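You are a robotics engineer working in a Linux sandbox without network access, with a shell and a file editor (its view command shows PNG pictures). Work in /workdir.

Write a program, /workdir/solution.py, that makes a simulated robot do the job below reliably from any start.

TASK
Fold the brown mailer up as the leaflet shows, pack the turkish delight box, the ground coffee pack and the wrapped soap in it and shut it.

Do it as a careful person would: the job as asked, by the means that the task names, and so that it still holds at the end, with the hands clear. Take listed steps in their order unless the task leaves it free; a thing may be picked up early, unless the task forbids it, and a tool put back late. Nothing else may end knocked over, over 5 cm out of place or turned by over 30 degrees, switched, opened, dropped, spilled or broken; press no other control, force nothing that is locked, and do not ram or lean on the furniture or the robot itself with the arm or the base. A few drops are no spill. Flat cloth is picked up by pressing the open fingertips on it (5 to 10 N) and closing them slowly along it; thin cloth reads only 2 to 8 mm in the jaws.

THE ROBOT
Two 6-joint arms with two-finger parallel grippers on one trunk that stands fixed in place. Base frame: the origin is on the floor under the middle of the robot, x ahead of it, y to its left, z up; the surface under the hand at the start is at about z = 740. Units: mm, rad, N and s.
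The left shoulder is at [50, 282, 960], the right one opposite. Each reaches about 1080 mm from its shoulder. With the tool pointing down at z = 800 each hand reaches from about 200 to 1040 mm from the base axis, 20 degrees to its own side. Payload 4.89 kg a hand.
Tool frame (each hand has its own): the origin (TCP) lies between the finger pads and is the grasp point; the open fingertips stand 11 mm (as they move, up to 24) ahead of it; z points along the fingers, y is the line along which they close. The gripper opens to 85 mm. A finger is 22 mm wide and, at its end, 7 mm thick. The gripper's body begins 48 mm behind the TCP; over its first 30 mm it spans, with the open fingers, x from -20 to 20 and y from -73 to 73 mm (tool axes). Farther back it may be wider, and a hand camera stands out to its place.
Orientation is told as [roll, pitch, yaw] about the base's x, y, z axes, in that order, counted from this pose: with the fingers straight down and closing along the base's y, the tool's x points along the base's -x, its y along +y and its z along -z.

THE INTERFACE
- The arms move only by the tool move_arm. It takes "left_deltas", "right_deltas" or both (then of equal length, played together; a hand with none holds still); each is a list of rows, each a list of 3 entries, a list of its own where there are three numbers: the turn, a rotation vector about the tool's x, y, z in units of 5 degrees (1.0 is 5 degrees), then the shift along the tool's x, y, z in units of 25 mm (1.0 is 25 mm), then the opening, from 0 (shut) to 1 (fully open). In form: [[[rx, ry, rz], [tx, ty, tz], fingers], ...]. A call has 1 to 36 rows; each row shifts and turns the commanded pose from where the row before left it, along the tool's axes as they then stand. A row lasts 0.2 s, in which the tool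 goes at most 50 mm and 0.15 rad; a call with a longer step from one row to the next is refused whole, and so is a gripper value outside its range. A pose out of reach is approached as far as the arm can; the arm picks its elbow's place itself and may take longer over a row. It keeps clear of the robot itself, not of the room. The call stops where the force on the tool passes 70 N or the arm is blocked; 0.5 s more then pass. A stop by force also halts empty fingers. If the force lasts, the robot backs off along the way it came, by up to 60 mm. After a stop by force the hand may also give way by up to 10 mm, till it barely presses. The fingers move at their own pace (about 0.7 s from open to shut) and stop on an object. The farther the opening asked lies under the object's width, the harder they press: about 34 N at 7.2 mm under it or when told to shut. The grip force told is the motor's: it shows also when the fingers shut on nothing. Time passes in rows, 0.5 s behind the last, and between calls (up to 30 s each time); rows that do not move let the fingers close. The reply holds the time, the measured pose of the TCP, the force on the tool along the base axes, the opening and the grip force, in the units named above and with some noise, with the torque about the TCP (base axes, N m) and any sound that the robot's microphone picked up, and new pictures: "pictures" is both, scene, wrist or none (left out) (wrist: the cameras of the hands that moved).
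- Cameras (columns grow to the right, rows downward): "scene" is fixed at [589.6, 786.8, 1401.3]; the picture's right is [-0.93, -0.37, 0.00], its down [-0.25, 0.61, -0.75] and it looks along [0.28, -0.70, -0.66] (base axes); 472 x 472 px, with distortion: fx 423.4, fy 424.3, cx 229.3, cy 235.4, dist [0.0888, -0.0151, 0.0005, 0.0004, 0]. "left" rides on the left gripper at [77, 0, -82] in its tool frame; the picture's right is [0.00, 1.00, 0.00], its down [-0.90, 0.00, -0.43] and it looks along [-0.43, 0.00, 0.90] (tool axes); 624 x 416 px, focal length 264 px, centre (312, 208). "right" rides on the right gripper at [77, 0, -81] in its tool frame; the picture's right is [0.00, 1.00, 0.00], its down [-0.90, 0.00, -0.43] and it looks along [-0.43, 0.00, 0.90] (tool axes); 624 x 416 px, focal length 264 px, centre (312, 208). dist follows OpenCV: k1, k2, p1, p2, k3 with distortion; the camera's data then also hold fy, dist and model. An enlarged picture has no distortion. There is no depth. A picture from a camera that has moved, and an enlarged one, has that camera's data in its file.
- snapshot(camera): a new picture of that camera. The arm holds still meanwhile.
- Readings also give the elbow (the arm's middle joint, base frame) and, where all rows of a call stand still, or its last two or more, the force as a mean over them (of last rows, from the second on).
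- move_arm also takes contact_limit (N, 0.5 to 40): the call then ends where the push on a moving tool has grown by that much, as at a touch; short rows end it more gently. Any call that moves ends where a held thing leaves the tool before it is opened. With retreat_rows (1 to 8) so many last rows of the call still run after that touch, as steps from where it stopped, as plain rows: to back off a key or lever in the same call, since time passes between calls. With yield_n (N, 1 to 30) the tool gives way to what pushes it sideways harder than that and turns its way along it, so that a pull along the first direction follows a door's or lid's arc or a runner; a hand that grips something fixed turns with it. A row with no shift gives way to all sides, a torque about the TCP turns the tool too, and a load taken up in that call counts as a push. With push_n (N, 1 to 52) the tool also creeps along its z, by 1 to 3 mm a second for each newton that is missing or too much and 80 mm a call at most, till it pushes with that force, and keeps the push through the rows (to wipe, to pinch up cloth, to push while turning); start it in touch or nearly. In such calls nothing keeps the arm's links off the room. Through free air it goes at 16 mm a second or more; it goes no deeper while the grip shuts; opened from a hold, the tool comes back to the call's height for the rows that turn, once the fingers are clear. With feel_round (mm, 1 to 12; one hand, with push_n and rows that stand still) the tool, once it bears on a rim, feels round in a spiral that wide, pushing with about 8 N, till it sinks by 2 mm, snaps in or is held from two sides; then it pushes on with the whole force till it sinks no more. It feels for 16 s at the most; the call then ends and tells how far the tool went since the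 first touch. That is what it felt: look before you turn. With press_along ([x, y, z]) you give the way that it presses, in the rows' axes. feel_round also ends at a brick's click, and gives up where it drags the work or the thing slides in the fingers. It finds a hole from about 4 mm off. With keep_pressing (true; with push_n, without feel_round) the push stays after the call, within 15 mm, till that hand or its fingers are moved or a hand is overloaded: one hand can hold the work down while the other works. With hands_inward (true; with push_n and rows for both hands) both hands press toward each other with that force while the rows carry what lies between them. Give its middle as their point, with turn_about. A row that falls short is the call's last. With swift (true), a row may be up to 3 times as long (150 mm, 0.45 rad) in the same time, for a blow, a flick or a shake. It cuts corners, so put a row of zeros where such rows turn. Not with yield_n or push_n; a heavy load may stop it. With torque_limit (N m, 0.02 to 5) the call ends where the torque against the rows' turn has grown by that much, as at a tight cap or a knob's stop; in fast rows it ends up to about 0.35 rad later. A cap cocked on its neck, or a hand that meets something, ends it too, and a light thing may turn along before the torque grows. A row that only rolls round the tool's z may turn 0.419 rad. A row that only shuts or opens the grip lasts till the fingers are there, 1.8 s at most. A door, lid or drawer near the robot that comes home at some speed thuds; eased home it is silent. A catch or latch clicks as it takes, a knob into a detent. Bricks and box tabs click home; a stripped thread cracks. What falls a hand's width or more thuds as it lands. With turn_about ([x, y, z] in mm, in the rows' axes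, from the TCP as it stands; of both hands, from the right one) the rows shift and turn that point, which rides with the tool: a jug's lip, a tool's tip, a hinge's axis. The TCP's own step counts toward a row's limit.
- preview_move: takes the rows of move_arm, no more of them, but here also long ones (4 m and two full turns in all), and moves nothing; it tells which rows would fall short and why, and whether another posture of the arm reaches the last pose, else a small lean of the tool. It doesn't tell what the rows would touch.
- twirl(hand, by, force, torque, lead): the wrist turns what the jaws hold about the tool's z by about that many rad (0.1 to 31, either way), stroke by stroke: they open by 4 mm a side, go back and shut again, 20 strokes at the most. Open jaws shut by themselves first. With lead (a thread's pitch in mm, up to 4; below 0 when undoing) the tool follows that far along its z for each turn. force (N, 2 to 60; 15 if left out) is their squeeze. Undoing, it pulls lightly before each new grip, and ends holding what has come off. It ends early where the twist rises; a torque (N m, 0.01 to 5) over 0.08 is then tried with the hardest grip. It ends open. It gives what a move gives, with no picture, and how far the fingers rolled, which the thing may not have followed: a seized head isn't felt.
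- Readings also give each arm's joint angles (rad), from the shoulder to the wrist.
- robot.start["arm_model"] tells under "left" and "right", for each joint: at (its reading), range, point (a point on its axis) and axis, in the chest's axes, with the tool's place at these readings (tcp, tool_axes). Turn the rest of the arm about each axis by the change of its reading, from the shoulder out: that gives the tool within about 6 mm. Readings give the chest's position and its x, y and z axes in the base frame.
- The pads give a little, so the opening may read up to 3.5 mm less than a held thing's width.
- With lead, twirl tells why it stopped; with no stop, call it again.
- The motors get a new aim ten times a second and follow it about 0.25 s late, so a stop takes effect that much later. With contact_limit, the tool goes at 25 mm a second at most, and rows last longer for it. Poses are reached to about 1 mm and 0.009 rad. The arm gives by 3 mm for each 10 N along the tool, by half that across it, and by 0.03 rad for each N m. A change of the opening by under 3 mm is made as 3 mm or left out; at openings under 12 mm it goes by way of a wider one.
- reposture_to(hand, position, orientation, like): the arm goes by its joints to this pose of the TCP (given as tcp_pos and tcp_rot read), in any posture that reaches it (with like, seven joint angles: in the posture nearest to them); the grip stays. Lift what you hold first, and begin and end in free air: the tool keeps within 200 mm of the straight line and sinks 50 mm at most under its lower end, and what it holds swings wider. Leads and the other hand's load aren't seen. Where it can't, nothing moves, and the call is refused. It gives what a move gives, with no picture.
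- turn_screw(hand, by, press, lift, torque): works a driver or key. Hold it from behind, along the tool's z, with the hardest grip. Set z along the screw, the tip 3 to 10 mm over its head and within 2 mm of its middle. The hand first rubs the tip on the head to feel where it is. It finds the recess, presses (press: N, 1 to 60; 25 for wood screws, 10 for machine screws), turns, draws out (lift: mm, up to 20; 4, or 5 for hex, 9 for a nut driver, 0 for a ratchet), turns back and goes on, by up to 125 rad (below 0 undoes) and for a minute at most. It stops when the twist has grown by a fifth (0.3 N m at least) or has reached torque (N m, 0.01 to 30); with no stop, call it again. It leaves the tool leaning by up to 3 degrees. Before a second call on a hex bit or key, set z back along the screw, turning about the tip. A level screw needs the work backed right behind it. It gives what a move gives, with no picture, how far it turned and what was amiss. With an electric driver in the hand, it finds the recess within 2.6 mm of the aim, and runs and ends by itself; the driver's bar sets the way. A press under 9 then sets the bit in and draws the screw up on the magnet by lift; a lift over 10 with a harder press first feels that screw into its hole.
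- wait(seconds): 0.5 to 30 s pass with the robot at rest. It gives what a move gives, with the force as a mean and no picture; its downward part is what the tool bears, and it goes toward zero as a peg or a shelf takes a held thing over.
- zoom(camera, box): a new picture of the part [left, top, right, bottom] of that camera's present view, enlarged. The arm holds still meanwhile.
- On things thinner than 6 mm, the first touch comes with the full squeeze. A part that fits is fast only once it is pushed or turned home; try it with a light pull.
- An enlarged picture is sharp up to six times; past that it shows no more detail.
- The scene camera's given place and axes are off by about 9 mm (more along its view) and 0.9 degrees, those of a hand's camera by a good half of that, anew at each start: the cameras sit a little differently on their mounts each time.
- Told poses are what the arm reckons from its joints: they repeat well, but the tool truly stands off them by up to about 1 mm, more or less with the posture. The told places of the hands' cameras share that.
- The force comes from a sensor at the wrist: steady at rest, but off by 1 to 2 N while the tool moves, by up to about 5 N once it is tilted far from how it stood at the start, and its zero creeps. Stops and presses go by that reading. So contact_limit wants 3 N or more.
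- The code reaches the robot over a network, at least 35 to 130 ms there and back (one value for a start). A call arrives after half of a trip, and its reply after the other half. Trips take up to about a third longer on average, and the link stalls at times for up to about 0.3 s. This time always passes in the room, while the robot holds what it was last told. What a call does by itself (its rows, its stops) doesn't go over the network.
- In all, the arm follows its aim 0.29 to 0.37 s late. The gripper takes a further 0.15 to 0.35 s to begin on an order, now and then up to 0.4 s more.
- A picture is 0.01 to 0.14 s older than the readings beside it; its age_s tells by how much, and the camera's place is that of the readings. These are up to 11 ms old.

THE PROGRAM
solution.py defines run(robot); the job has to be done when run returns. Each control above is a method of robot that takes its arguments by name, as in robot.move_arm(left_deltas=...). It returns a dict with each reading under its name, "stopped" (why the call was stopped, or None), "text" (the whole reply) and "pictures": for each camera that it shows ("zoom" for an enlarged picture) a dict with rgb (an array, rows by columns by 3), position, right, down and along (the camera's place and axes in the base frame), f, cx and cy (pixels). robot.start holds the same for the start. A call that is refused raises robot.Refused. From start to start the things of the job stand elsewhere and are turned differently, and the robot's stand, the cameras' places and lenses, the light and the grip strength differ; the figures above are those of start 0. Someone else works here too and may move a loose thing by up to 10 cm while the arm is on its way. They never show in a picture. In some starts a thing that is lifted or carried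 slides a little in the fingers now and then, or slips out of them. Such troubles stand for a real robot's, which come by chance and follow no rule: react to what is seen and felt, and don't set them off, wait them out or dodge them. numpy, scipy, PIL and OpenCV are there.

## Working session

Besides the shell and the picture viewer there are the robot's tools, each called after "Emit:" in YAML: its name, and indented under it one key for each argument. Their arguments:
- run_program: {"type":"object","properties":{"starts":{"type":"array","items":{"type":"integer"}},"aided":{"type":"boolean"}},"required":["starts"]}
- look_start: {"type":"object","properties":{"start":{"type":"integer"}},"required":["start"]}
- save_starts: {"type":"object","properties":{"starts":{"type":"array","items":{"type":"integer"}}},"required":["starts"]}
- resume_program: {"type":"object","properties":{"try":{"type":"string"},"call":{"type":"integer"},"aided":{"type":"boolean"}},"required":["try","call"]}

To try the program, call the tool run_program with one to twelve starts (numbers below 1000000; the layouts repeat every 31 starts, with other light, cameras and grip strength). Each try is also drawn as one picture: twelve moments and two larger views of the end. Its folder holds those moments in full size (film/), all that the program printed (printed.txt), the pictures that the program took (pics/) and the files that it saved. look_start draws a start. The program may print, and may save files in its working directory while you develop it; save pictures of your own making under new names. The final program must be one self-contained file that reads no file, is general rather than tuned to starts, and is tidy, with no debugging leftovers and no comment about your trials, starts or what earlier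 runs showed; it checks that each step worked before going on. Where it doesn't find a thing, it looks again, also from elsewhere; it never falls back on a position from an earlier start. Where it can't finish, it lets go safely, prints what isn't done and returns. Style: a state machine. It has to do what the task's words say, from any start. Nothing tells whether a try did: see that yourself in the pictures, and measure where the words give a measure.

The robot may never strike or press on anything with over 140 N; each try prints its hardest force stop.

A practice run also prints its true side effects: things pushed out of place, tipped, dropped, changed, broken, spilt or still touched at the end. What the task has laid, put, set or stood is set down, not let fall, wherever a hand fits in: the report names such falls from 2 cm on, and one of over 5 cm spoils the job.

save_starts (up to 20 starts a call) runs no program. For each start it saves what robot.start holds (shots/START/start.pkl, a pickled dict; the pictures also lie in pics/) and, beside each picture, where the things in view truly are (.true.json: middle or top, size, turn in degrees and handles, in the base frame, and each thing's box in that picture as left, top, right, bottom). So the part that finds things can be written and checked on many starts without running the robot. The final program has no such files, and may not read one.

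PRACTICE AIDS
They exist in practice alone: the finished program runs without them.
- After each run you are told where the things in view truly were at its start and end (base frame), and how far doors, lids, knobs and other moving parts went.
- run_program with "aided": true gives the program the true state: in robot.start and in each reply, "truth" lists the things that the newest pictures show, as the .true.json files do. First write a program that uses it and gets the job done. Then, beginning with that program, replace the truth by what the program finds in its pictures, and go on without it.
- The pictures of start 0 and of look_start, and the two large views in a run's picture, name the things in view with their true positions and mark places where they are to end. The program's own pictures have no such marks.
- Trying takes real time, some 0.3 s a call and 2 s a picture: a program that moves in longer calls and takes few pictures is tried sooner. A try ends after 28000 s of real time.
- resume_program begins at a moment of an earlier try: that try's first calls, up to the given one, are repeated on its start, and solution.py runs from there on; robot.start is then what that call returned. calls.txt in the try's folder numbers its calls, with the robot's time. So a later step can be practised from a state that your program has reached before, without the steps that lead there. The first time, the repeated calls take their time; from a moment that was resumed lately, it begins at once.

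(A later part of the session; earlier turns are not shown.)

View /workdir/m.png

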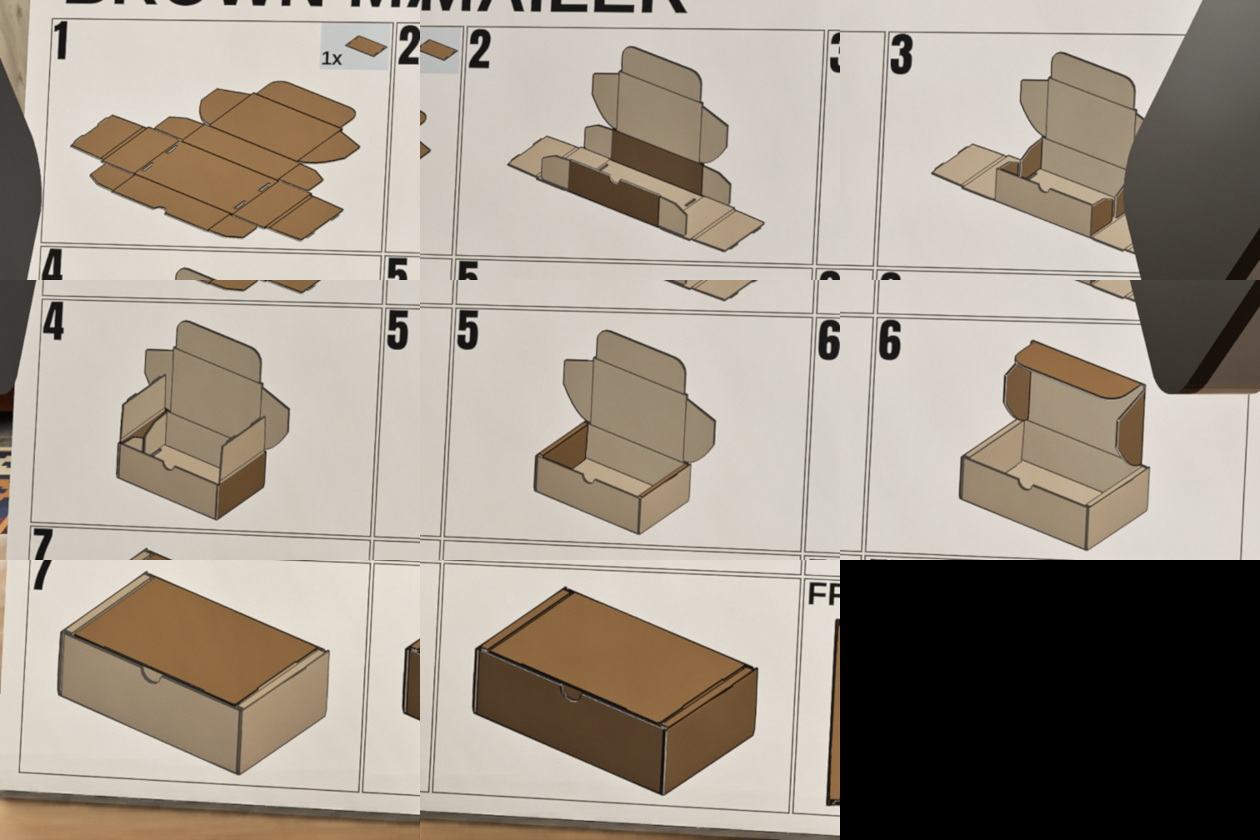

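Emit:
run_program:
  starts: [53,54,55,56,57,58,59,60,61,62,63]

```text
start 53: the program ran to its end; ended at 527 s after 255 calls; force stops 0; side effects: none; picture: runs/037_start53/film.png
truly, at the start (base frame, mm): brown mailer middle [742.0, 226.0, 741.0], turned -83.0 degrees; turkish delight box middle [710.0, -120.0, 755.0], turned -90.0 degrees; brown mailer inside top [746.0, 226.0, 743.0], turned -83.0 degrees; ground coffee pack middle [775.0, -215.0, 754.0], turned -90.0 degrees; wrapped soap middle [835.0, -115.0, 754.0], turned -90.0 degrees; brown mailer left front ear middle [636.0, 336.0, 741.0], turned to -0.0 degrees (shut 90.0, open 0.0); brown mailer front wall middle [650.0, 214.0, 741.0], turned to 0.0 degrees (shut 90.0, open 0.0); brown mailer left outer wall middle [726.0, 355.0, 741.0], turned to 0.0 degrees (shut 90.0, open 0.0); brown mailer left wall top middle [722.0, 389.0, 741.0], turned to 0.0 degrees (shut 90.0, open 0.0); brown mailer left inner wall middle [718.0, 423.0, 741.0], turned to 0.0 degrees (shut 90.0, open 0.0); brown mailer right front ear middle [666.0, 93.0, 741.0], turned to -0.0 degrees (shut 90.0, open 0.0); cream goods tray middle [770.0, -165.0, 747.0], turned -90.0 degrees; brown mailer left back ear middle [818.0, 359.0, 741.0], turned to 0.0 degrees (shut 90.0, open 0.0); brown mailer back wall middle [835.0, 237.0, 741.0], turned to -0.0 degrees (shut 90.0, open 0.0); brown mailer right outer wall middle [758.0, 97.0, 741.0], turned to 0.0 degrees (shut 90.0, open 0.0); brown mailer right wall top middle [763.0, 62.0, 741.0], turned to 0.0 degrees (shut 90.0, open 0.0)
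truly, at the end (base frame, mm): brown mailer right wall top middle [692.0, 56.0, 804.0], turned to 92.5 degrees (shut 90.0, open 0.0); brown mailer left wall top middle [692.0, 246.0, 804.0], turned to 93.3 degrees (shut 90.0, open 0.0); brown mailer right outer wall middle [692.0, 52.0, 773.0], turned to 89.6 degrees (shut 90.0, open 0.0); brown mailer left outer wall middle [692.0, 250.0, 773.0], turned to 89.6 degrees (shut 90.0, open 0.0); brown mailer right lid wing middle [693.0, 64.0, 779.0], turned to 89.0 degrees (shut 90.0, open 0.0); brown mailer left lid wing middle [692.0, 238.0, 779.0], turned to 89.0 degrees (shut 90.0, open 0.0); brown mailer right inner wall middle [692.0, 60.0, 773.0], turned to 86.9 degrees (shut 90.0, open 0.0); brown mailer left inner wall middle [692.0, 242.0, 773.0], turned to 86.1 degrees (shut 90.0, open 0.0); brown mailer lid middle [693.0, 151.0, 802.0], turned to 91.0 degrees (shut 90.0, open 0.0); cream goods tray middle [770.0, -165.0, 747.0], turned -90.0 degrees; brown mailer front wall middle [630.0, 151.0, 773.0], turned to 89.2 degrees (shut 90.0, open 0.0); brown mailer tuck flap middle [633.0, 151.0, 772.0], turned to 88.6 degrees (shut 90.0, open 0.0); brown mailer back wall middle [753.0, 151.0, 773.0], turned to 91.2 degrees (shut 90.0, open 0.0)
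truly, parts that move: brown mailer left front ear turns from 90 (shut) to 0 (open) degrees: -0 at the start, -75.9 to 161 on the way, 89.5 at the end; brown mailer front wall turns from 90 (shut) to 0 (open) degrees: 0 at the start, -0.6 to 162.1 on the way, 89.2 at the end; brown mailer left outer wall turns from 90 (shut) to 0 (open) degrees: 0 at the start, 0 to 90.4 on the way, 89.6 at the end; brown mailer left wall top turns from 90 (shut) to 0 (open) degrees: 0 at the start, -0.9 to 98.8 on the way, 93.3 at the end; brown mailer left inner wall turns from 90 (shut) to 0 (open) degrees: 0 at the start, 0 to 101.8 on the way, 86.1 at the end; brown mailer right front ear turns from 90 (shut) to 0 (open) degrees: -0 at the start, -75.9 to 165.7 on the way, 89.5 at the end; brown mailer left back ear turns from 90 (shut) to 0 (open) degrees: 0 at the start, -76.4 to 158.9 on the way, 89.6 at the end; brown mailer back wall turns from 90 (shut) to 0 (open) degrees: -0 at the start, -0 to 162.1 on the way, 91.2 at the end
Trouble in packing the goods: the turkish delight box slipped out of the right hand
Trouble in packing the goods: the turkish delight box slipped out of the right hand
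The mailer is folded, packed and shut.

start 54: the program ran to its end; ended at 494 s after 227 calls; force stops 0; side effects: none; picture: runs/037_start54/film.png
truly, at the start (base frame, mm): brown mailer middle [738.0, 239.0, 741.0], turned -76.0 degrees; turkish delight box middle [760.0, -120.0, 755.0], turned -90.0 degrees; brown mailer inside top [742.0, 240.0, 743.0], turned -76.0 degrees; ground coffee pack middle [825.0, -215.0, 754.0], turned -90.0 degrees; wrapped soap middle [885.0, -115.0, 754.0], turned -90.0 degrees; brown mailer left front ear middle [619.0, 335.0, 741.0], turned to -0.0 degrees (shut 90.0, open 0.0); brown mailer front wall middle [648.0, 217.0, 741.0], turned to 0.0 degrees (shut 90.0, open 0.0); cream goods tray middle [820.0, -165.0, 747.0], turned -90.0 degrees; brown mailer left outer wall middle [706.0, 365.0, 741.0], turned to 0.0 degrees (shut 90.0, open 0.0); brown mailer left wall top middle [697.0, 399.0, 741.0], turned to 0.0 degrees (shut 90.0, open 0.0); brown mailer left inner wall middle [689.0, 432.0, 741.0], turned to 0.0 degrees (shut 90.0, open 0.0); brown mailer right front ear middle [679.0, 98.0, 741.0], turned to -0.0 degrees (shut 90.0, open 0.0); brown mailer right inner wall middle [787.0, 46.0, 741.0], turned to 0.0 degrees (shut 90.0, open 0.0); brown mailer left back ear middle [797.0, 381.0, 741.0], turned to 0.0 degrees (shut 90.0, open 0.0); brown mailer right wall top middle [778.0, 80.0, 741.0], turned to 0.0 degrees (shut 90.0, open 0.0)
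truly, at the end (base frame, mm): brown mailer right wall top middle [690.0, 55.0, 805.0], turned to 87.1 degrees (shut 90.0, open 0.0); brown mailer left wall top middle [693.0, 245.0, 805.0], turned to 88.9 degrees (shut 90.0, open 0.0); brown mailer right outer wall middle [690.0, 51.0, 773.0], turned to 89.6 degrees (shut 90.0, open 0.0); brown mailer left outer wall middle [693.0, 248.0, 773.0], turned to 89.6 degrees (shut 90.0, open 0.0); brown mailer right lid wing middle [690.0, 62.0, 779.0], turned to 89.0 degrees (shut 90.0, open 0.0); brown mailer left lid wing middle [693.0, 237.0, 779.0], turned to 89.0 degrees (shut 90.0, open 0.0); brown mailer right inner wall middle [690.0, 58.0, 774.0], turned to 92.3 degrees (shut 90.0, open 0.0); brown mailer left inner wall middle [693.0, 241.0, 774.0], turned to 90.4 degrees (shut 90.0, open 0.0); brown mailer lid middle [691.0, 150.0, 802.0], turned to 90.8 degrees (shut 90.0, open 0.0); brown mailer front wall middle [629.0, 151.0, 773.0], turned to 89.2 degrees (shut 90.0, open 0.0); brown mailer tuck flap middle [632.0, 151.0, 772.0], turned to 88.8 degrees (shut 90.0, open 0.0); brown mailer back wall middle [752.0, 149.0, 773.0], turned to 91.2 degrees (shut 90.0, open 0.0); cream goods tray middle [820.0, -165.0, 747.0], turned -90.0 degrees
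truly, parts that move: brown mailer left front ear turns from 90 (shut) to 0 (open) degrees: -0 at the start, -74.6 to 162.4 on the way, 89.5 at the end; brown mailer front wall turns from 90 (shut) to 0 (open) degrees: 0 at the start, -0.4 to 161.9 on the way, 89.2 at the end; brown mailer left outer wall turns from 90 (shut) to 0 (open) degrees: 0 at the start, -1.6 to 90.4 on the way, 89.6 at the end; brown mailer left wall top turns from 90 (shut) to 0 (open) degrees: 0 at the start, -0.8 to 99.3 on the way, 88.9 at the end; brown mailer left inner wall turns from 90 (shut) to 0 (open) degrees: 0 at the start, 0 to 109.7 on the way, 90.4 at the end; brown mailer right front ear turns from 90 (shut) to 0 (open) degrees: -0 at the start, -74.6 to 163.4 on the way, 89.5 at the end; brown mailer right inner wall turns from 90 (shut) to 0 (open) degrees: 0 at the start, -0.1 to 109.9 on the way, 92.3 at the end; brown mailer left back ear turns from 90 (shut) to 0 (open) degrees: 0 at the start, -74.7 to 159.6 on the way, 89.6 at the end
The mailer is folded, packed and shut.

start 55: the program ran to its end; ended at 488 s after 230 calls; force stops 0; side effects: none; picture: runs/037_start55/film.png
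truly, at the start (base frame, mm): brown mailer middle [781.0, 277.0, 741.0], turned -71.0 degrees; turkish delight box middle [710.0, -170.0, 755.0], turned -90.0 degrees; brown mailer inside top [785.0, 279.0, 743.0], turned -71.0 degrees; ground coffee pack middle [775.0, -265.0, 754.0], turned -90.0 degrees; wrapped soap middle [835.0, -165.0, 754.0], turned -90.0 degrees; cream goods tray middle [770.0, -215.0, 747.0], turned -90.0 degrees; brown mailer front wall middle [693.0, 247.0, 741.0], turned to 0.0 degrees (shut 90.0, open 0.0); brown mailer left front ear middle [654.0, 363.0, 741.0], turned to -0.0 degrees (shut 90.0, open 0.0); brown mailer right front ear middle [734.0, 132.0, 741.0], turned to -0.0 degrees (shut 90.0, open 0.0); brown mailer left outer wall middle [738.0, 400.0, 741.0], turned to 0.0 degrees (shut 90.0, open 0.0); brown mailer left wall top middle [727.0, 433.0, 741.0], turned to 0.0 degrees (shut 90.0, open 0.0); brown mailer left inner wall middle [716.0, 466.0, 741.0], turned to 0.0 degrees (shut 90.0, open 0.0); brown mailer right outer wall middle [823.0, 155.0, 741.0], turned to 0.0 degrees (shut 90.0, open 0.0); brown mailer right inner wall middle [846.0, 89.0, 741.0], turned to 0.0 degrees (shut 90.0, open 0.0); brown mailer right wall top middle [835.0, 122.0, 741.0], turned to 0.0 degrees (shut 90.0, open 0.0)
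truly, at the end (base frame, mm): brown mailer right wall top middle [687.0, 57.0, 805.0], turned to 86.8 degrees (shut 90.0, open 0.0); brown mailer left wall top middle [690.0, 247.0, 805.0], turned to 88.7 degrees (shut 90.0, open 0.0); brown mailer right outer wall middle [687.0, 53.0, 773.0], turned to 89.6 degrees (shut 90.0, open 0.0); brown mailer left outer wall middle [690.0, 250.0, 773.0], turned to 89.6 degrees (shut 90.0, open 0.0); brown mailer right lid wing middle [688.0, 64.0, 779.0], turned to 89.0 degrees (shut 90.0, open 0.0); brown mailer left lid wing middle [690.0, 239.0, 779.0], turned to 89.0 degrees (shut 90.0, open 0.0); brown mailer right inner wall middle [688.0, 60.0, 774.0], turned to 92.6 degrees (shut 90.0, open 0.0); brown mailer left inner wall middle [690.0, 243.0, 774.0], turned to 90.6 degrees (shut 90.0, open 0.0); brown mailer lid middle [689.0, 152.0, 803.0], turned to 90.4 degrees (shut 90.0, open 0.0); brown mailer tuck flap middle [630.0, 153.0, 773.0], turned to 89.2 degrees (shut 90.0, open 0.0); brown mailer front wall middle [627.0, 153.0, 773.0], turned to 89.2 degrees (shut 90.0, open 0.0); brown mailer back wall middle [750.0, 151.0, 773.0], turned to 91.2 degrees (shut 90.0, open 0.0); cream goods tray middle [770.0, -215.0, 747.0], turned -90.0 degrees
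truly, parts that move: brown mailer front wall turns from 90 (shut) to 0 (open) degrees: 0 at the start, -0.6 to 162 on the way, 89.2 at the end; brown mailer left front ear turns from 90 (shut) to 0 (open) degrees: -0 at the start, -75.2 to 163.8 on the way, 89.5 at the end; brown mailer right front ear turns from 90 (shut) to 0 (open) degrees: -0 at the start, -75.2 to 165.1 on the way, 89.5 at the end; brown mailer left outer wall turns from 90 (shut) to 0 (open) degrees: 0 at the start, 0 to 90.4 on the way, 89.6 at the end; brown mailer left wall top turns from 90 (shut) to 0 (open) degrees: 0 at the start, -0.8 to 97.2 on the way, 88.7 at the end; brown mailer left inner wall turns from 90 (shut) to 0 (open) degrees: 0 at the start, 0 to 109.9 on the way, 90.6 at the end; brown mailer right outer wall turns from 90 (shut) to 0 (open) degrees: 0 at the start, 0 to 90 on the way, 89.6 at the end; brown mailer right inner wall turns from 90 (shut) to 0 (open) degrees: 0 at the start, 0 to 109.7 on the way, 92.6 at the end
The mailer is folded, packed and shut.

start 56: the program ran to its end; ended at 495 s after 229 calls; force stops 0; side effects: none; picture: runs/037_start56/film.png
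truly, at the start (base frame, mm): brown mailer middle [804.0, 272.0, 741.0], turned -72.0 degrees; turkish delight box middle [760.0, -170.0, 755.0], turned -90.0 degrees; brown mailer inside top [807.0, 273.0, 743.0], turned -72.0 degrees; ground coffee pack middle [825.0, -265.0, 754.0], turned -90.0 degrees; wrapped soap middle [885.0, -165.0, 754.0], turned -90.0 degrees; brown mailer left front ear middle [678.0, 360.0, 741.0], turned to -0.0 degrees (shut 90.0, open 0.0); brown mailer left wall top middle [752.0, 429.0, 741.0], turned to 0.0 degrees (shut 90.0, open 0.0); brown mailer left outer wall middle [763.0, 396.0, 741.0], turned to 0.0 degrees (shut 90.0, open 0.0); brown mailer left inner wall middle [742.0, 461.0, 741.0], turned to 0.0 degrees (shut 90.0, open 0.0); brown mailer front wall middle [716.0, 243.0, 741.0], turned to 0.0 degrees (shut 90.0, open 0.0); brown mailer left back ear middle [853.0, 417.0, 741.0], turned to 0.0 degrees (shut 90.0, open 0.0); brown mailer back wall middle [892.0, 301.0, 741.0], turned to -0.0 degrees (shut 90.0, open 0.0); brown mailer right front ear middle [755.0, 127.0, 741.0], turned to -0.0 degrees (shut 90.0, open 0.0); brown mailer left lid wing middle [946.0, 435.0, 741.0], turned to 0.0 degrees (shut 90.0, open 0.0); cream goods tray middle [820.0, -215.0, 747.0], turned -90.0 degrees; brown mailer right outer wall middle [844.0, 148.0, 741.0], turned to 0.0 degrees (shut 90.0, open 0.0)
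truly, at the end (base frame, mm): brown mailer right wall top middle [693.0, 55.0, 805.0], turned to 84.9 degrees (shut 90.0, open 0.0); brown mailer left wall top middle [693.0, 245.0, 805.0], turned to 85.8 degrees (shut 90.0, open 0.0); brown mailer right outer wall middle [693.0, 52.0, 773.0], turned to 89.6 degrees (shut 90.0, open 0.0); brown mailer left outer wall middle [693.0, 249.0, 773.0], turned to 89.6 degrees (shut 90.0, open 0.0); brown mailer right lid wing middle [693.0, 63.0, 779.0], turned to 89.0 degrees (shut 90.0, open 0.0); brown mailer right inner wall middle [693.0, 59.0, 774.0], turned to 94.4 degrees (shut 90.0, open 0.0); brown mailer left lid wing middle [693.0, 238.0, 779.0], turned to 89.0 degrees (shut 90.0, open 0.0); brown mailer left inner wall middle [693.0, 242.0, 774.0], turned to 93.5 degrees (shut 90.0, open 0.0); brown mailer lid middle [693.0, 150.0, 802.0], turned to 91.0 degrees (shut 90.0, open 0.0); brown mailer front wall middle [631.0, 150.0, 773.0], turned to 89.2 degrees (shut 90.0, open 0.0); brown mailer tuck flap middle [634.0, 150.0, 772.0], turned to 88.6 degrees (shut 90.0, open 0.0); brown mailer back wall middle [754.0, 150.0, 773.0], turned to 91.2 degrees (shut 90.0, open 0.0); cream goods tray middle [820.0, -215.0, 747.0], turned -90.0 degrees
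truly, parts that move: brown mailer left front ear turns from 90 (shut) to 0 (open) degrees: -0 at the start, -75 to 163 on the way, 89.5 at the end; brown mailer left wall top turns from 90 (shut) to 0 (open) degrees: 0 at the start, -0.7 to 99.4 on the way, 85.8 at the end; brown mailer left outer wall turns from 90 (shut) to 0 (open) degrees: 0 at the start, -0.3 to 90.4 on the way, 89.6 at the end; brown mailer left inner wall turns from 90 (shut) to 0 (open) degrees: 0 at the start, 0 to 110.1 on the way, 93.5 at the end; brown mailer front wall turns from 90 (shut) to 0 (open) degrees: 0 at the start, -0.6 to 162 on the way, 89.2 at the end; brown mailer left back ear turns from 90 (shut) to 0 (open) degrees: 0 at the start, -75.6 to 159.1 on the way, 89.6 at the end; brown mailer back wall turns from 90 (shut) to 0 (open) degrees: -0 at the start, -0 to 162 on the way, 91.2 at the end; brown mailer right front ear turns from 90 (shut) to 0 (open) degrees: -0 at the start, -75 to 164.2 on the way, 89.5 at the end
The mailer is folded, packed and shut.

start 57: the program ran to its end; ended at 530 s after 248 calls; force stops 0; side effects: none; picture: runs/037_start57/film.png
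truly, at the start (base frame, mm): brown mailer middle [792.0, 246.0, 741.0], turned -66.0 degrees; turkish delight box middle [710.0, -170.0, 755.0], turned -90.0 degrees; brown mailer inside top [796.0, 248.0, 743.0], turned -66.0 degrees; ground coffee pack middle [775.0, -265.0, 754.0], turned -90.0 degrees; wrapped soap middle [835.0, -165.0, 754.0], turned -90.0 degrees; brown mailer left front ear middle [659.0, 322.0, 741.0], turned to -0.0 degrees (shut 90.0, open 0.0); brown mailer left wall top middle [726.0, 397.0, 741.0], turned to 0.0 degrees (shut 90.0, open 0.0); brown mailer left inner wall middle [713.0, 429.0, 741.0], turned to 0.0 degrees (shut 90.0, open 0.0); brown mailer left outer wall middle [740.0, 366.0, 741.0], turned to 0.0 degrees (shut 90.0, open 0.0); cream goods tray middle [770.0, -215.0, 747.0], turned -90.0 degrees; brown mailer left back ear middle [827.0, 395.0, 741.0], turned to 0.0 degrees (shut 90.0, open 0.0); brown mailer front wall middle [707.0, 209.0, 741.0], turned to 0.0 degrees (shut 90.0, open 0.0); brown mailer back wall middle [878.0, 284.0, 741.0], turned to -0.0 degrees (shut 90.0, open 0.0); brown mailer left lid wing middle [918.0, 422.0, 741.0], turned to 0.0 degrees (shut 90.0, open 0.0); brown mailer right front ear middle [757.0, 98.0, 741.0], turned to -0.0 degrees (shut 90.0, open 0.0); brown mailer lid middle [961.0, 320.0, 741.0], turned to 0.0 degrees (shut 90.0, open 0.0)
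truly, at the end (base frame, mm): brown mailer left wall top middle [696.0, 248.0, 804.0], turned to 92.9 degrees (shut 90.0, open 0.0); brown mailer right wall top middle [690.0, 57.0, 805.0], turned to 90.2 degrees (shut 90.0, open 0.0); brown mailer left outer wall middle [696.0, 251.0, 773.0], turned to 89.6 degrees (shut 90.0, open 0.0); brown mailer right outer wall middle [690.0, 54.0, 773.0], turned to 89.6 degrees (shut 90.0, open 0.0); brown mailer left lid wing middle [696.0, 240.0, 780.0], turned to 89.0 degrees (shut 90.0, open 0.0); brown mailer right lid wing middle [690.0, 65.0, 780.0], turned to 89.0 degrees (shut 90.0, open 0.0); brown mailer right inner wall middle [690.0, 61.0, 773.0], turned to 89.2 degrees (shut 90.0, open 0.0); brown mailer left inner wall middle [696.0, 244.0, 773.0], turned to 86.4 degrees (shut 90.0, open 0.0); brown mailer lid middle [694.0, 152.0, 803.0], turned to 90.0 degrees (shut 90.0, open 0.0); brown mailer tuck flap middle [634.0, 154.0, 774.0], turned to 89.6 degrees (shut 90.0, open 0.0); brown mailer front wall middle [631.0, 154.0, 773.0], turned to 89.1 degrees (shut 90.0, open 0.0); cream goods tray middle [770.0, -215.0, 747.0], turned -90.0 degrees; brown mailer back wall middle [754.0, 151.0, 773.0], turned to 91.2 degrees (shut 90.0, open 0.0)
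truly, parts that move: brown mailer left front ear turns from 90 (shut) to 0 (open) degrees: -0 at the start, -74.1 to 164.1 on the way, 89.5 at the end; brown mailer left wall top turns from 90 (shut) to 0 (open) degrees: 0 at the start, -0.8 to 98.8 on the way, 92.9 at the end; brown mailer left inner wall turns from 90 (shut) to 0 (open) degrees: 0 at the start, 0 to 107.2 on the way, 86.4 at the end; brown mailer left outer wall turns from 90 (shut) to 0 (open) degrees: 0 at the start, -1.2 to 90.4 on the way, 89.6 at the end; brown mailer left back ear turns from 90 (shut) to 0 (open) degrees: 0 at the start, -76.1 to 156.9 on the way, 89.6 at the end; brown mailer front wall turns from 90 (shut) to 0 (open) degrees: 0 at the start, -0.3 to 161.8 on the way, 89.1 at the end; brown mailer back wall turns from 90 (shut) to 0 (open) degrees: -0 at the start, -0 to 162.1 on the way, 91.2 at the end; brown mailer left lid wing turns from 90 (shut) to 0 (open) degrees: 0 at the start, 0 to 95.2 on the way, 89 at the end
Trouble in rolling the side walls over the ears: the front wall has slid in the fingers
The mailer is folded, packed and shut.

start 58: the program ran to its end; ended at 502 s after 237 calls; force stops 0; side effects: none; picture: runs/037_start58/film.png
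truly, at the start (base frame, mm): brown mailer middle [715.0, 269.0, 741.0], turned -70.0 degrees; turkish delight box middle [694.0, -222.0, 755.0], turned 4.0 degrees; brown mailer inside top [719.0, 271.0, 743.0], turned -70.0 degrees; ground coffee pack middle [785.0, -151.0, 754.0], turned 4.0 degrees; wrapped soap middle [681.0, -97.0, 754.0], turned 4.0 degrees; brown mailer front wall middle [628.0, 237.0, 741.0], turned to 0.0 degrees (shut 90.0, open 0.0); brown mailer left front ear middle [586.0, 352.0, 741.0], turned to -0.0 degrees (shut 90.0, open 0.0); brown mailer right front ear middle [671.0, 123.0, 741.0], turned to -0.0 degrees (shut 90.0, open 0.0); brown mailer left outer wall middle [670.0, 391.0, 741.0], turned to 0.0 degrees (shut 90.0, open 0.0); cream goods tray middle [735.0, -159.0, 747.0], turned 4.0 degrees; brown mailer left wall top middle [658.0, 424.0, 741.0], turned to 0.0 degrees (shut 90.0, open 0.0); brown mailer left inner wall middle [646.0, 456.0, 741.0], turned to 0.0 degrees (shut 90.0, open 0.0); brown mailer right outer wall middle [760.0, 147.0, 741.0], turned to 0.0 degrees (shut 90.0, open 0.0); brown mailer right wall top middle [772.0, 115.0, 741.0], turned to 0.0 degrees (shut 90.0, open 0.0); brown mailer back wall middle [802.0, 302.0, 741.0], turned to -0.0 degrees (shut 90.0, open 0.0); brown mailer left back ear middle [758.0, 416.0, 741.0], turned to 0.0 degrees (shut 90.0, open 0.0)
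truly, at the end (base frame, mm): brown mailer middle [695.0, 155.0, 741.0], turned -92.0 degrees; brown mailer right wall top middle [692.0, 60.0, 805.0], turned to 87.9 degrees (shut 90.0, open 0.0); brown mailer left wall top middle [699.0, 250.0, 805.0], turned to 87.6 degrees (shut 90.0, open 0.0); brown mailer right outer wall middle [691.0, 56.0, 773.0], turned to 89.6 degrees (shut 90.0, open 0.0); brown mailer left outer wall middle [699.0, 253.0, 773.0], turned to 89.6 degrees (shut 90.0, open 0.0); brown mailer right lid wing middle [692.0, 67.0, 779.0], turned to 89.0 degrees (shut 90.0, open 0.0); brown mailer left lid wing middle [699.0, 242.0, 779.0], turned to 89.0 degrees (shut 90.0, open 0.0); brown mailer right inner wall middle [692.0, 63.0, 774.0], turned to 91.4 degrees (shut 90.0, open 0.0); brown mailer left inner wall middle [699.0, 246.0, 774.0], turned to 91.8 degrees (shut 90.0, open 0.0); cream goods tray middle [735.0, -159.0, 747.0], turned 3.0 degrees; brown mailer lid middle [696.0, 155.0, 802.0], turned to 90.9 degrees (shut 90.0, open 0.0); brown mailer front wall middle [634.0, 157.0, 773.0], turned to 89.2 degrees (shut 90.0, open 0.0); brown mailer tuck flap middle [637.0, 157.0, 772.0], turned to 88.7 degrees (shut 90.0, open 0.0); brown mailer back wall middle [756.0, 152.0, 773.0], turned to 91.2 degrees (shut 90.0, open 0.0)
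truly, parts that move: brown mailer front wall turns from 90 (shut) to 0 (open) degrees: 0 at the start, -0.1 to 161.7 on the way, 89.2 at the end; brown mailer left front ear turns from 90 (shut) to 0 (open) degrees: -0 at the start, -73.7 to 162.3 on the way, 89.5 at the end; brown mailer right front ear turns from 90 (shut) to 0 (open) degrees: -0 at the start, -73.7 to 163.9 on the way, 89.5 at the end; brown mailer left outer wall turns from 90 (shut) to 0 (open) degrees: 0 at the start, -0.3 to 90.4 on the way, 89.6 at the end; brown mailer left wall top turns from 90 (shut) to 0 (open) degrees: 0 at the start, -0.8 to 99.5 on the way, 87.6 at the end; brown mailer left inner wall turns from 90 (shut) to 0 (open) degrees: 0 at the start, 0 to 109.9 on the way, 91.8 at the end; brown mailer right outer wall turns from 90 (shut) to 0 (open) degrees: 0 at the start, 0 to 90.2 on the way, 89.6 at the end; brown mailer right wall top turns from 90 (shut) to 0 (open) degrees: 0 at the start, 0 to 98.9 on the way, 87.9 at the end
Trouble in packing the goods: the ground coffee pack is no longer where it was
The mailer is folded, packed and shut.

start 59: the program ran to its end; ended at 478 s after 224 calls; force stops 0; side effects: none; picture: runs/037_start59/film.png
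truly, at the start (base frame, mm): brown mailer middle [755.0, 305.0, 741.0], turned -88.0 degrees; turkish delight box middle [710.0, -20.0, 755.0], turned -90.0 degrees; brown mailer inside top [759.0, 306.0, 743.0], turned -88.0 degrees; ground coffee pack middle [775.0, -115.0, 754.0], turned -90.0 degrees; wrapped soap middle [835.0, -15.0, 754.0], turned -90.0 degrees; brown mailer left front ear middle [659.0, 425.0, 741.0], turned to -0.0 degrees (shut 90.0, open 0.0); brown mailer front wall middle [662.0, 302.0, 741.0], turned to 0.0 degrees (shut 90.0, open 0.0); brown mailer left outer wall middle [751.0, 435.0, 741.0], turned to 0.0 degrees (shut 90.0, open 0.0); cream goods tray middle [770.0, -65.0, 747.0], turned -90.0 degrees; brown mailer left wall top middle [749.0, 470.0, 741.0], turned to 0.0 degrees (shut 90.0, open 0.0); brown mailer left inner wall middle [748.0, 505.0, 741.0], turned to 0.0 degrees (shut 90.0, open 0.0); brown mailer left back ear middle [842.0, 431.0, 741.0], turned to 0.0 degrees (shut 90.0, open 0.0); brown mailer right front ear middle [667.0, 180.0, 741.0], turned to -0.0 degrees (shut 90.0, open 0.0); brown mailer back wall middle [848.0, 309.0, 741.0], turned to -0.0 degrees (shut 90.0, open 0.0); brown mailer right outer wall middle [759.0, 176.0, 741.0], turned to 0.0 degrees (shut 90.0, open 0.0); brown mailer right inner wall middle [762.0, 106.0, 741.0], turned to 0.0 degrees (shut 90.0, open 0.0)
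truly, at the end (base frame, mm): brown mailer right wall top middle [692.0, 152.0, 805.0], turned to 89.6 degrees (shut 90.0, open 0.0); brown mailer left wall top middle [702.0, 343.0, 804.0], turned to 92.7 degrees (shut 90.0, open 0.0); brown mailer right outer wall middle [692.0, 149.0, 773.0], turned to 89.6 degrees (shut 90.0, open 0.0); brown mailer left outer wall middle [702.0, 346.0, 773.0], turned to 89.6 degrees (shut 90.0, open 0.0); brown mailer right lid wing middle [693.0, 160.0, 779.0], turned to 89.0 degrees (shut 90.0, open 0.0); brown mailer left lid wing middle [701.0, 335.0, 779.0], turned to 89.0 degrees (shut 90.0, open 0.0); brown mailer right inner wall middle [692.0, 156.0, 774.0], turned to 89.8 degrees (shut 90.0, open 0.0); brown mailer left inner wall middle [701.0, 339.0, 773.0], turned to 86.6 degrees (shut 90.0, open 0.0); brown mailer lid middle [697.0, 247.0, 802.0], turned to 90.9 degrees (shut 90.0, open 0.0); cream goods tray middle [770.0, -65.0, 747.0], turned -90.0 degrees; brown mailer front wall middle [635.0, 250.0, 773.0], turned to 89.2 degrees (shut 90.0, open 0.0); brown mailer tuck flap middle [638.0, 250.0, 772.0], turned to 88.7 degrees (shut 90.0, open 0.0); brown mailer back wall middle [758.0, 244.0, 773.0], turned to 91.2 degrees (shut 90.0, open 0.0)
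truly, parts that move: brown mailer left front ear turns from 90 (shut) to 0 (open) degrees: -0 at the start, -74.9 to 161.3 on the way, 89.5 at the end; brown mailer front wall turns from 90 (shut) to 0 (open) degrees: 0 at the start, -0.8 to 162 on the way, 89.2 at the end; brown mailer left outer wall turns from 90 (shut) to 0 (open) degrees: 0 at the start, 0 to 90.4 on the way, 89.6 at the end; brown mailer left wall top turns from 90 (shut) to 0 (open) degrees: 0 at the start, -0.8 to 98.4 on the way, 92.7 at the end; brown mailer left inner wall turns from 90 (shut) to 0 (open) degrees: 0 at the start, 0 to 110.1 on the way, 86.6 at the end; brown mailer left back ear turns from 90 (shut) to 0 (open) degrees: 0 at the start, -76.6 to 158.1 on the way, 89.6 at the end; brown mailer right front ear turns from 90 (shut) to 0 (open) degrees: -0 at the start, -74.9 to 166.9 on the way, 89.5 at the end; brown mailer back wall turns from 90 (shut) to 0 (open) degrees: -0 at the start, -0 to 162.2 on the way, 91.2 at the end
The mailer is folded, packed and shut.

start 60: the program ran to its end; ended at 482 s after 224 calls; force stops 0; side effects: none; picture: runs/037_start60/film.png
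truly, at the start (base frame, mm): brown mailer middle [706.0, 209.0, 741.0], turned -60.0 degrees; turkish delight box middle [709.0, -119.0, 755.0], turned -89.0 degrees; brown mailer inside top [710.0, 211.0, 743.0], turned -60.0 degrees; ground coffee pack middle [777.0, -213.0, 754.0], turned -89.0 degrees; wrapped soap middle [834.0, -111.0, 754.0], turned -89.0 degrees; brown mailer left front ear middle [566.0, 270.0, 741.0], turned to -0.0 degrees (shut 90.0, open 0.0); cream goods tray middle [770.0, -163.0, 747.0], turned -89.0 degrees; brown mailer left outer wall middle [642.0, 322.0, 741.0], turned to 0.0 degrees (shut 90.0, open 0.0); brown mailer front wall middle [626.0, 163.0, 741.0], turned to 0.0 degrees (shut 90.0, open 0.0); brown mailer left wall top middle [625.0, 352.0, 741.0], turned to 0.0 degrees (shut 90.0, open 0.0); brown mailer left inner wall middle [608.0, 382.0, 741.0], turned to 0.0 degrees (shut 90.0, open 0.0); brown mailer left back ear middle [726.0, 361.0, 741.0], turned to 0.0 degrees (shut 90.0, open 0.0); brown mailer back wall middle [787.0, 255.0, 741.0], turned to -0.0 degrees (shut 90.0, open 0.0); brown mailer right front ear middle [687.0, 57.0, 741.0], turned to -0.0 degrees (shut 90.0, open 0.0); brown mailer right outer wall middle [771.0, 96.0, 741.0], turned to 0.0 degrees (shut 90.0, open 0.0); brown mailer left lid wing middle [813.0, 396.0, 741.0], turned to 0.0 degrees (shut 90.0, open 0.0)
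truly, at the end (base frame, mm): brown mailer right wall top middle [688.0, 57.0, 804.0], turned to 92.4 degrees (shut 90.0, open 0.0); brown mailer left wall top middle [697.0, 247.0, 804.0], turned to 93.1 degrees (shut 90.0, open 0.0); brown mailer right outer wall middle [688.0, 54.0, 773.0], turned to 89.6 degrees (shut 90.0, open 0.0); brown mailer right lid wing middle [688.0, 65.0, 781.0], turned to 89.0 degrees (shut 90.0, open 0.0); brown mailer left outer wall middle [697.0, 251.0, 773.0], turned to 89.6 degrees (shut 90.0, open 0.0); brown mailer left lid wing middle [696.0, 240.0, 781.0], turned to 89.0 degrees (shut 90.0, open 0.0); brown mailer right inner wall middle [689.0, 61.0, 773.0], turned to 86.9 degrees (shut 90.0, open 0.0); brown mailer left inner wall middle [696.0, 244.0, 773.0], turned to 86.3 degrees (shut 90.0, open 0.0); brown mailer lid middle [693.0, 152.0, 804.0], turned to 89.2 degrees (shut 90.0, open 0.0); brown mailer tuck flap middle [634.0, 155.0, 776.0], turned to 90.4 degrees (shut 90.0, open 0.0); brown mailer front wall middle [631.0, 155.0, 773.0], turned to 89.1 degrees (shut 90.0, open 0.0); cream goods tray middle [770.0, -163.0, 747.0], turned -89.0 degrees; brown mailer back wall middle [753.0, 150.0, 773.0], turned to 91.2 degrees (shut 90.0, open 0.0)
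truly, parts that move: brown mailer left front ear turns from 90 (shut) to 0 (open) degrees: -0 at the start, -72.4 to 161.1 on the way, 89.5 at the end; brown mailer left outer wall turns from 90 (shut) to 0 (open) degrees: 0 at the start, -1.8 to 90 on the way, 89.6 at the end; brown mailer front wall turns from 90 (shut) to 0 (open) degrees: 0 at the start, -0.4 to 161.4 on the way, 89.1 at the end; brown mailer left wall top turns from 90 (shut) to 0 (open) degrees: 0 at the start, -0.7 to 98.5 on the way, 93.1 at the end; brown mailer left inner wall turns from 90 (shut) to 0 (open) degrees: 0 at the start, 0 to 110.5 on the way, 86.3 at the end; brown mailer left back ear turns from 90 (shut) to 0 (open) degrees: 0 at the start, -76.9 to 157.7 on the way, 89.6 at the end; brown mailer back wall turns from 90 (shut) to 0 (open) degrees: -0 at the start, -0 to 162.3 on the way, 91.2 at the end; brown mailer right front ear turns from 90 (shut) to 0 (open) degrees: -0 at the start, -72.4 to 166.4 on the way, 89.5 at the end
The mailer is folded, packed and shut.

start 61: the program ran to its end; ended at 506 s after 227 calls; force stops 0; side effects: none; picture: runs/037_start61/film.png
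truly, at the start (base frame, mm): brown mailer middle [726.0, 171.0, 741.0], turned -82.0 degrees; turkish delight box middle [673.0, -152.0, 755.0], turned -91.0 degrees; brown mailer inside top [730.0, 172.0, 743.0], turned -82.0 degrees; ground coffee pack middle [737.0, -248.0, 754.0], turned -91.0 degrees; wrapped soap middle [798.0, -148.0, 754.0], turned -91.0 degrees; cream goods tray middle [733.0, -198.0, 747.0], turned -91.0 degrees; brown mailer left front ear middle [618.0, 279.0, 741.0], turned to -0.0 degrees (shut 90.0, open 0.0); brown mailer left outer wall middle [708.0, 300.0, 741.0], turned to 0.0 degrees (shut 90.0, open 0.0); brown mailer front wall middle [635.0, 158.0, 741.0], turned to 0.0 degrees (shut 90.0, open 0.0); brown mailer left wall top middle [703.0, 335.0, 741.0], turned to 0.0 degrees (shut 90.0, open 0.0); brown mailer left inner wall middle [698.0, 369.0, 741.0], turned to 0.0 degrees (shut 90.0, open 0.0); brown mailer left back ear middle [799.0, 306.0, 741.0], turned to 0.0 degrees (shut 90.0, open 0.0); brown mailer back wall middle [819.0, 185.0, 741.0], turned to -0.0 degrees (shut 90.0, open 0.0); brown mailer right inner wall middle [755.0, -26.0, 741.0], turned to 0.0 degrees (shut 90.0, open 0.0); brown mailer right front ear middle [654.0, 37.0, 741.0], turned to -0.0 degrees (shut 90.0, open 0.0); brown mailer right outer wall middle [745.0, 43.0, 741.0], turned to 0.0 degrees (shut 90.0, open 0.0)
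truly, at the end (base frame, mm): brown mailer right wall top middle [690.0, 53.0, 804.0], turned to 92.8 degrees (shut 90.0, open 0.0); brown mailer left wall top middle [682.0, 243.0, 804.0], turned to 93.1 degrees (shut 90.0, open 0.0); brown mailer right outer wall middle [691.0, 49.0, 773.0], turned to 89.6 degrees (shut 90.0, open 0.0); brown mailer left outer wall middle [682.0, 246.0, 773.0], turned to 89.6 degrees (shut 90.0, open 0.0); brown mailer right lid wing middle [690.0, 61.0, 779.0], turned to 89.0 degrees (shut 90.0, open 0.0); brown mailer left lid wing middle [682.0, 235.0, 779.0], turned to 89.0 degrees (shut 90.0, open 0.0); brown mailer right inner wall middle [690.0, 57.0, 773.0], turned to 86.6 degrees (shut 90.0, open 0.0); brown mailer left inner wall middle [682.0, 239.0, 773.0], turned to 86.3 degrees (shut 90.0, open 0.0); brown mailer lid middle [686.0, 148.0, 803.0], turned to 90.4 degrees (shut 90.0, open 0.0); cream goods tray middle [733.0, -198.0, 747.0], turned -91.0 degrees; brown mailer tuck flap middle [627.0, 145.0, 773.0], turned to 89.2 degrees (shut 90.0, open 0.0); brown mailer front wall middle [624.0, 145.0, 773.0], turned to 89.1 degrees (shut 90.0, open 0.0); brown mailer back wall middle [747.0, 151.0, 773.0], turned to 91.2 degrees (shut 90.0, open 0.0)
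truly, parts that move: brown mailer left front ear turns from 90 (shut) to 0 (open) degrees: -0 at the start, -75.8 to 162.8 on the way, 89.5 at the end; brown mailer left outer wall turns from 90 (shut) to 0 (open) degrees: 0 at the start, -0.2 to 90.4 on the way, 89.6 at the end; brown mailer front wall turns from 90 (shut) to 0 (open) degrees: 0 at the start, -1.2 to 162 on the way, 89.1 at the end; brown mailer left wall top turns from 90 (shut) to 0 (open) degrees: 0 at the start, -0.8 to 99.5 on the way, 93.1 at the end; brown mailer left inner wall turns from 90 (shut) to 0 (open) degrees: 0 at the start, 0 to 109.4 on the way, 86.3 at the end; brown mailer left back ear turns from 90 (shut) to 0 (open) degrees: 0 at the start, -76 to 158.3 on the way, 89.6 at the end; brown mailer back wall turns from 90 (shut) to 0 (open) degrees: -0 at the start, -0.1 to 162 on the way, 91.2 at the end; brown mailer right inner wall turns from 90 (shut) to 0 (open) degrees: 0 at the start, -0.1 to 110.2 on the way, 86.6 at the end
The mailer is folded, packed and shut.

start 62: the program ran to its end; ended at 589 s after 277 calls; force stops 0; side effects: none; picture: runs/037_start62/film.png
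truly, at the start (base frame, mm): brown mailer middle [773.0, 206.0, 741.0], turned -81.0 degrees; turkish delight box middle [710.0, -120.0, 755.0], turned -90.0 degrees; brown mailer inside top [777.0, 207.0, 743.0], turned -81.0 degrees; ground coffee pack middle [775.0, -215.0, 754.0], turned -90.0 degrees; wrapped soap middle [835.0, -115.0, 754.0], turned -90.0 degrees; brown mailer left front ear middle [664.0, 313.0, 741.0], turned to -0.0 degrees (shut 90.0, open 0.0); brown mailer left outer wall middle [753.0, 335.0, 741.0], turned to 0.0 degrees (shut 90.0, open 0.0); brown mailer left wall top middle [748.0, 369.0, 741.0], turned to 0.0 degrees (shut 90.0, open 0.0); brown mailer front wall middle [682.0, 192.0, 741.0], turned to 0.0 degrees (shut 90.0, open 0.0); brown mailer left inner wall middle [742.0, 403.0, 741.0], turned to 0.0 degrees (shut 90.0, open 0.0); brown mailer left back ear middle [845.0, 341.0, 741.0], turned to 0.0 degrees (shut 90.0, open 0.0); brown mailer back wall middle [865.0, 220.0, 741.0], turned to -0.0 degrees (shut 90.0, open 0.0); cream goods tray middle [770.0, -165.0, 747.0], turned -90.0 degrees; brown mailer right front ear middle [701.0, 71.0, 741.0], turned to -0.0 degrees (shut 90.0, open 0.0); brown mailer right outer wall middle [793.0, 78.0, 741.0], turned to 0.0 degrees (shut 90.0, open 0.0); brown mailer left lid wing middle [939.0, 344.0, 741.0], turned to 0.0 degrees (shut 90.0, open 0.0)
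truly, at the end (base frame, mm): brown mailer right wall top middle [690.0, 54.0, 804.0], turned to 92.8 degrees (shut 90.0, open 0.0); brown mailer left wall top middle [690.0, 245.0, 805.0], turned to 89.9 degrees (shut 90.0, open 0.0); brown mailer right outer wall middle [690.0, 51.0, 773.0], turned to 89.6 degrees (shut 90.0, open 0.0); brown mailer right lid wing middle [690.0, 62.0, 780.0], turned to 89.0 degrees (shut 90.0, open 0.0); brown mailer left outer wall middle [690.0, 248.0, 773.0], turned to 89.6 degrees (shut 90.0, open 0.0); brown mailer left lid wing middle [690.0, 237.0, 780.0], turned to 89.0 degrees (shut 90.0, open 0.0); brown mailer right inner wall middle [690.0, 58.0, 773.0], turned to 86.5 degrees (shut 90.0, open 0.0); brown mailer left inner wall middle [690.0, 241.0, 774.0], turned to 89.5 degrees (shut 90.0, open 0.0); brown mailer lid middle [690.0, 150.0, 804.0], turned to 89.6 degrees (shut 90.0, open 0.0); cream goods tray middle [770.0, -165.0, 747.0], turned -90.0 degrees; brown mailer tuck flap middle [631.0, 150.0, 775.0], turned to 90.0 degrees (shut 90.0, open 0.0); brown mailer front wall middle [628.0, 150.0, 773.0], turned to 89.1 degrees (shut 90.0, open 0.0); brown mailer back wall middle [751.0, 149.0, 773.0], turned to 91.2 degrees (shut 90.0, open 0.0)
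truly, parts that move: brown mailer left front ear turns from 90 (shut) to 0 (open) degrees: -0 at the start, -75.7 to 165.4 on the way, 89.5 at the end; brown mailer left outer wall turns from 90 (shut) to 0 (open) degrees: 0 at the start, -0.8 to 90 on the way, 89.6 at the end; brown mailer left wall top turns from 90 (shut) to 0 (open) degrees: 0 at the start, -0.8 to 98.8 on the way, 89.9 at the end; brown mailer front wall turns from 90 (shut) to 0 (open) degrees: 0 at the start, -0.3 to 162.1 on the way, 89.1 at the end; brown mailer left inner wall turns from 90 (shut) to 0 (open) degrees: 0 at the start, 0 to 109.9 on the way, 89.5 at the end; brown mailer left back ear turns from 90 (shut) to 0 (open) degrees: 0 at the start, -76.2 to 156 on the way, 89.6 at the end; brown mailer back wall turns from 90 (shut) to 0 (open) degrees: -0 at the start, -0 to 162.1 on the way, 91.2 at the end; brown mailer right front ear turns from 90 (shut) to 0 (open) degrees: -0 at the start, -75.7 to 163 on the way, 89.5 at the end
Trouble in packing the goods: the turkish delight box is no longer where it was
Trouble in packing the goods: the wrapped soap slipped out of the right hand
The mailer is folded, packed and shut.

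start 63: the program ran to its end; ended at 488 s after 226 calls; force stops 0; side effects: none; picture: runs/037_start63/film.png
truly, at the start (base frame, mm): brown mailer middle [710.0, 271.0, 741.0], turned -76.0 degrees; turkish delight box middle [710.0, -70.0, 755.0], turned -90.0 degrees; brown mailer inside top [714.0, 272.0, 743.0], turned -76.0 degrees; ground coffee pack middle [775.0, -165.0, 754.0], turned -90.0 degrees; wrapped soap middle [835.0, -65.0, 754.0], turned -90.0 degrees; brown mailer front wall middle [620.0, 248.0, 741.0], turned to 0.0 degrees (shut 90.0, open 0.0); brown mailer left front ear middle [591.0, 367.0, 741.0], turned to -0.0 degrees (shut 90.0, open 0.0); cream goods tray middle [770.0, -115.0, 747.0], turned -90.0 degrees; brown mailer right front ear middle [652.0, 130.0, 741.0], turned to -0.0 degrees (shut 90.0, open 0.0); brown mailer left outer wall middle [678.0, 397.0, 741.0], turned to 0.0 degrees (shut 90.0, open 0.0); brown mailer left wall top middle [669.0, 431.0, 741.0], turned to 0.0 degrees (shut 90.0, open 0.0); brown mailer right outer wall middle [743.0, 145.0, 741.0], turned to 0.0 degrees (shut 90.0, open 0.0); brown mailer left inner wall middle [660.0, 464.0, 741.0], turned to 0.0 degrees (shut 90.0, open 0.0); brown mailer right wall top middle [751.0, 111.0, 741.0], turned to 0.0 degrees (shut 90.0, open 0.0); brown mailer back wall middle [800.0, 294.0, 741.0], turned to -0.0 degrees (shut 90.0, open 0.0); brown mailer right inner wall middle [760.0, 78.0, 741.0], turned to 0.0 degrees (shut 90.0, open 0.0)
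truly, at the end (base frame, mm): brown mailer right wall top middle [691.0, 97.0, 804.0], turned to 92.2 degrees (shut 90.0, open 0.0); brown mailer left wall top middle [686.0, 288.0, 805.0], turned to 89.8 degrees (shut 90.0, open 0.0); brown mailer right outer wall middle [691.0, 94.0, 773.0], turned to 89.6 degrees (shut 90.0, open 0.0); brown mailer left outer wall middle [685.0, 291.0, 773.0], turned to 89.6 degrees (shut 90.0, open 0.0); brown mailer right lid wing middle [691.0, 105.0, 780.0], turned to 89.0 degrees (shut 90.0, open 0.0); brown mailer left lid wing middle [685.0, 280.0, 780.0], turned to 89.0 degrees (shut 90.0, open 0.0); brown mailer right inner wall middle [691.0, 101.0, 773.0], turned to 87.2 degrees (shut 90.0, open 0.0); brown mailer left inner wall middle [686.0, 284.0, 774.0], turned to 89.6 degrees (shut 90.0, open 0.0); brown mailer lid middle [689.0, 192.0, 804.0], turned to 89.7 degrees (shut 90.0, open 0.0); cream goods tray middle [770.0, -115.0, 747.0], turned -90.0 degrees; brown mailer tuck flap middle [629.0, 191.0, 774.0], turned to 89.9 degrees (shut 90.0, open 0.0); brown mailer front wall middle [626.0, 191.0, 773.0], turned to 89.1 degrees (shut 90.0, open 0.0); brown mailer back wall middle [749.0, 194.0, 773.0], turned to 91.2 degrees (shut 90.0, open 0.0)
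truly, parts that move: brown mailer front wall turns from 90 (shut) to 0 (open) degrees: 0 at the start, -0.4 to 162 on the way, 89.1 at the end; brown mailer left front ear turns from 90 (shut) to 0 (open) degrees: -0 at the start, -75.1 to 164 on the way, 89.5 at the end; brown mailer right front ear turns from 90 (shut) to 0 (open) degrees: -0 at the start, -75.1 to 166 on the way, 89.5 at the end; brown mailer left outer wall turns from 90 (shut) to 0 (open) degrees: 0 at the start, 0 to 90 on the way, 89.6 at the end; brown mailer left wall top turns from 90 (shut) to 0 (open) degrees: 0 at the start, -0.8 to 98.9 on the way, 89.8 at the end; brown mailer right outer wall turns from 90 (shut) to 0 (open) degrees: 0 at the start, 0 to 90.4 on the way, 89.6 at the end; brown mailer left inner wall turns from 90 (shut) to 0 (open) degrees: 0 at the start, -0.1 to 110 on the way, 89.6 at the end; brown mailer right wall top turns from 90 (shut) to 0 (open) degrees: 0 at the start, 0 to 98.8 on the way, 92.2 at the end
The mailer is folded, packed and shut.
```

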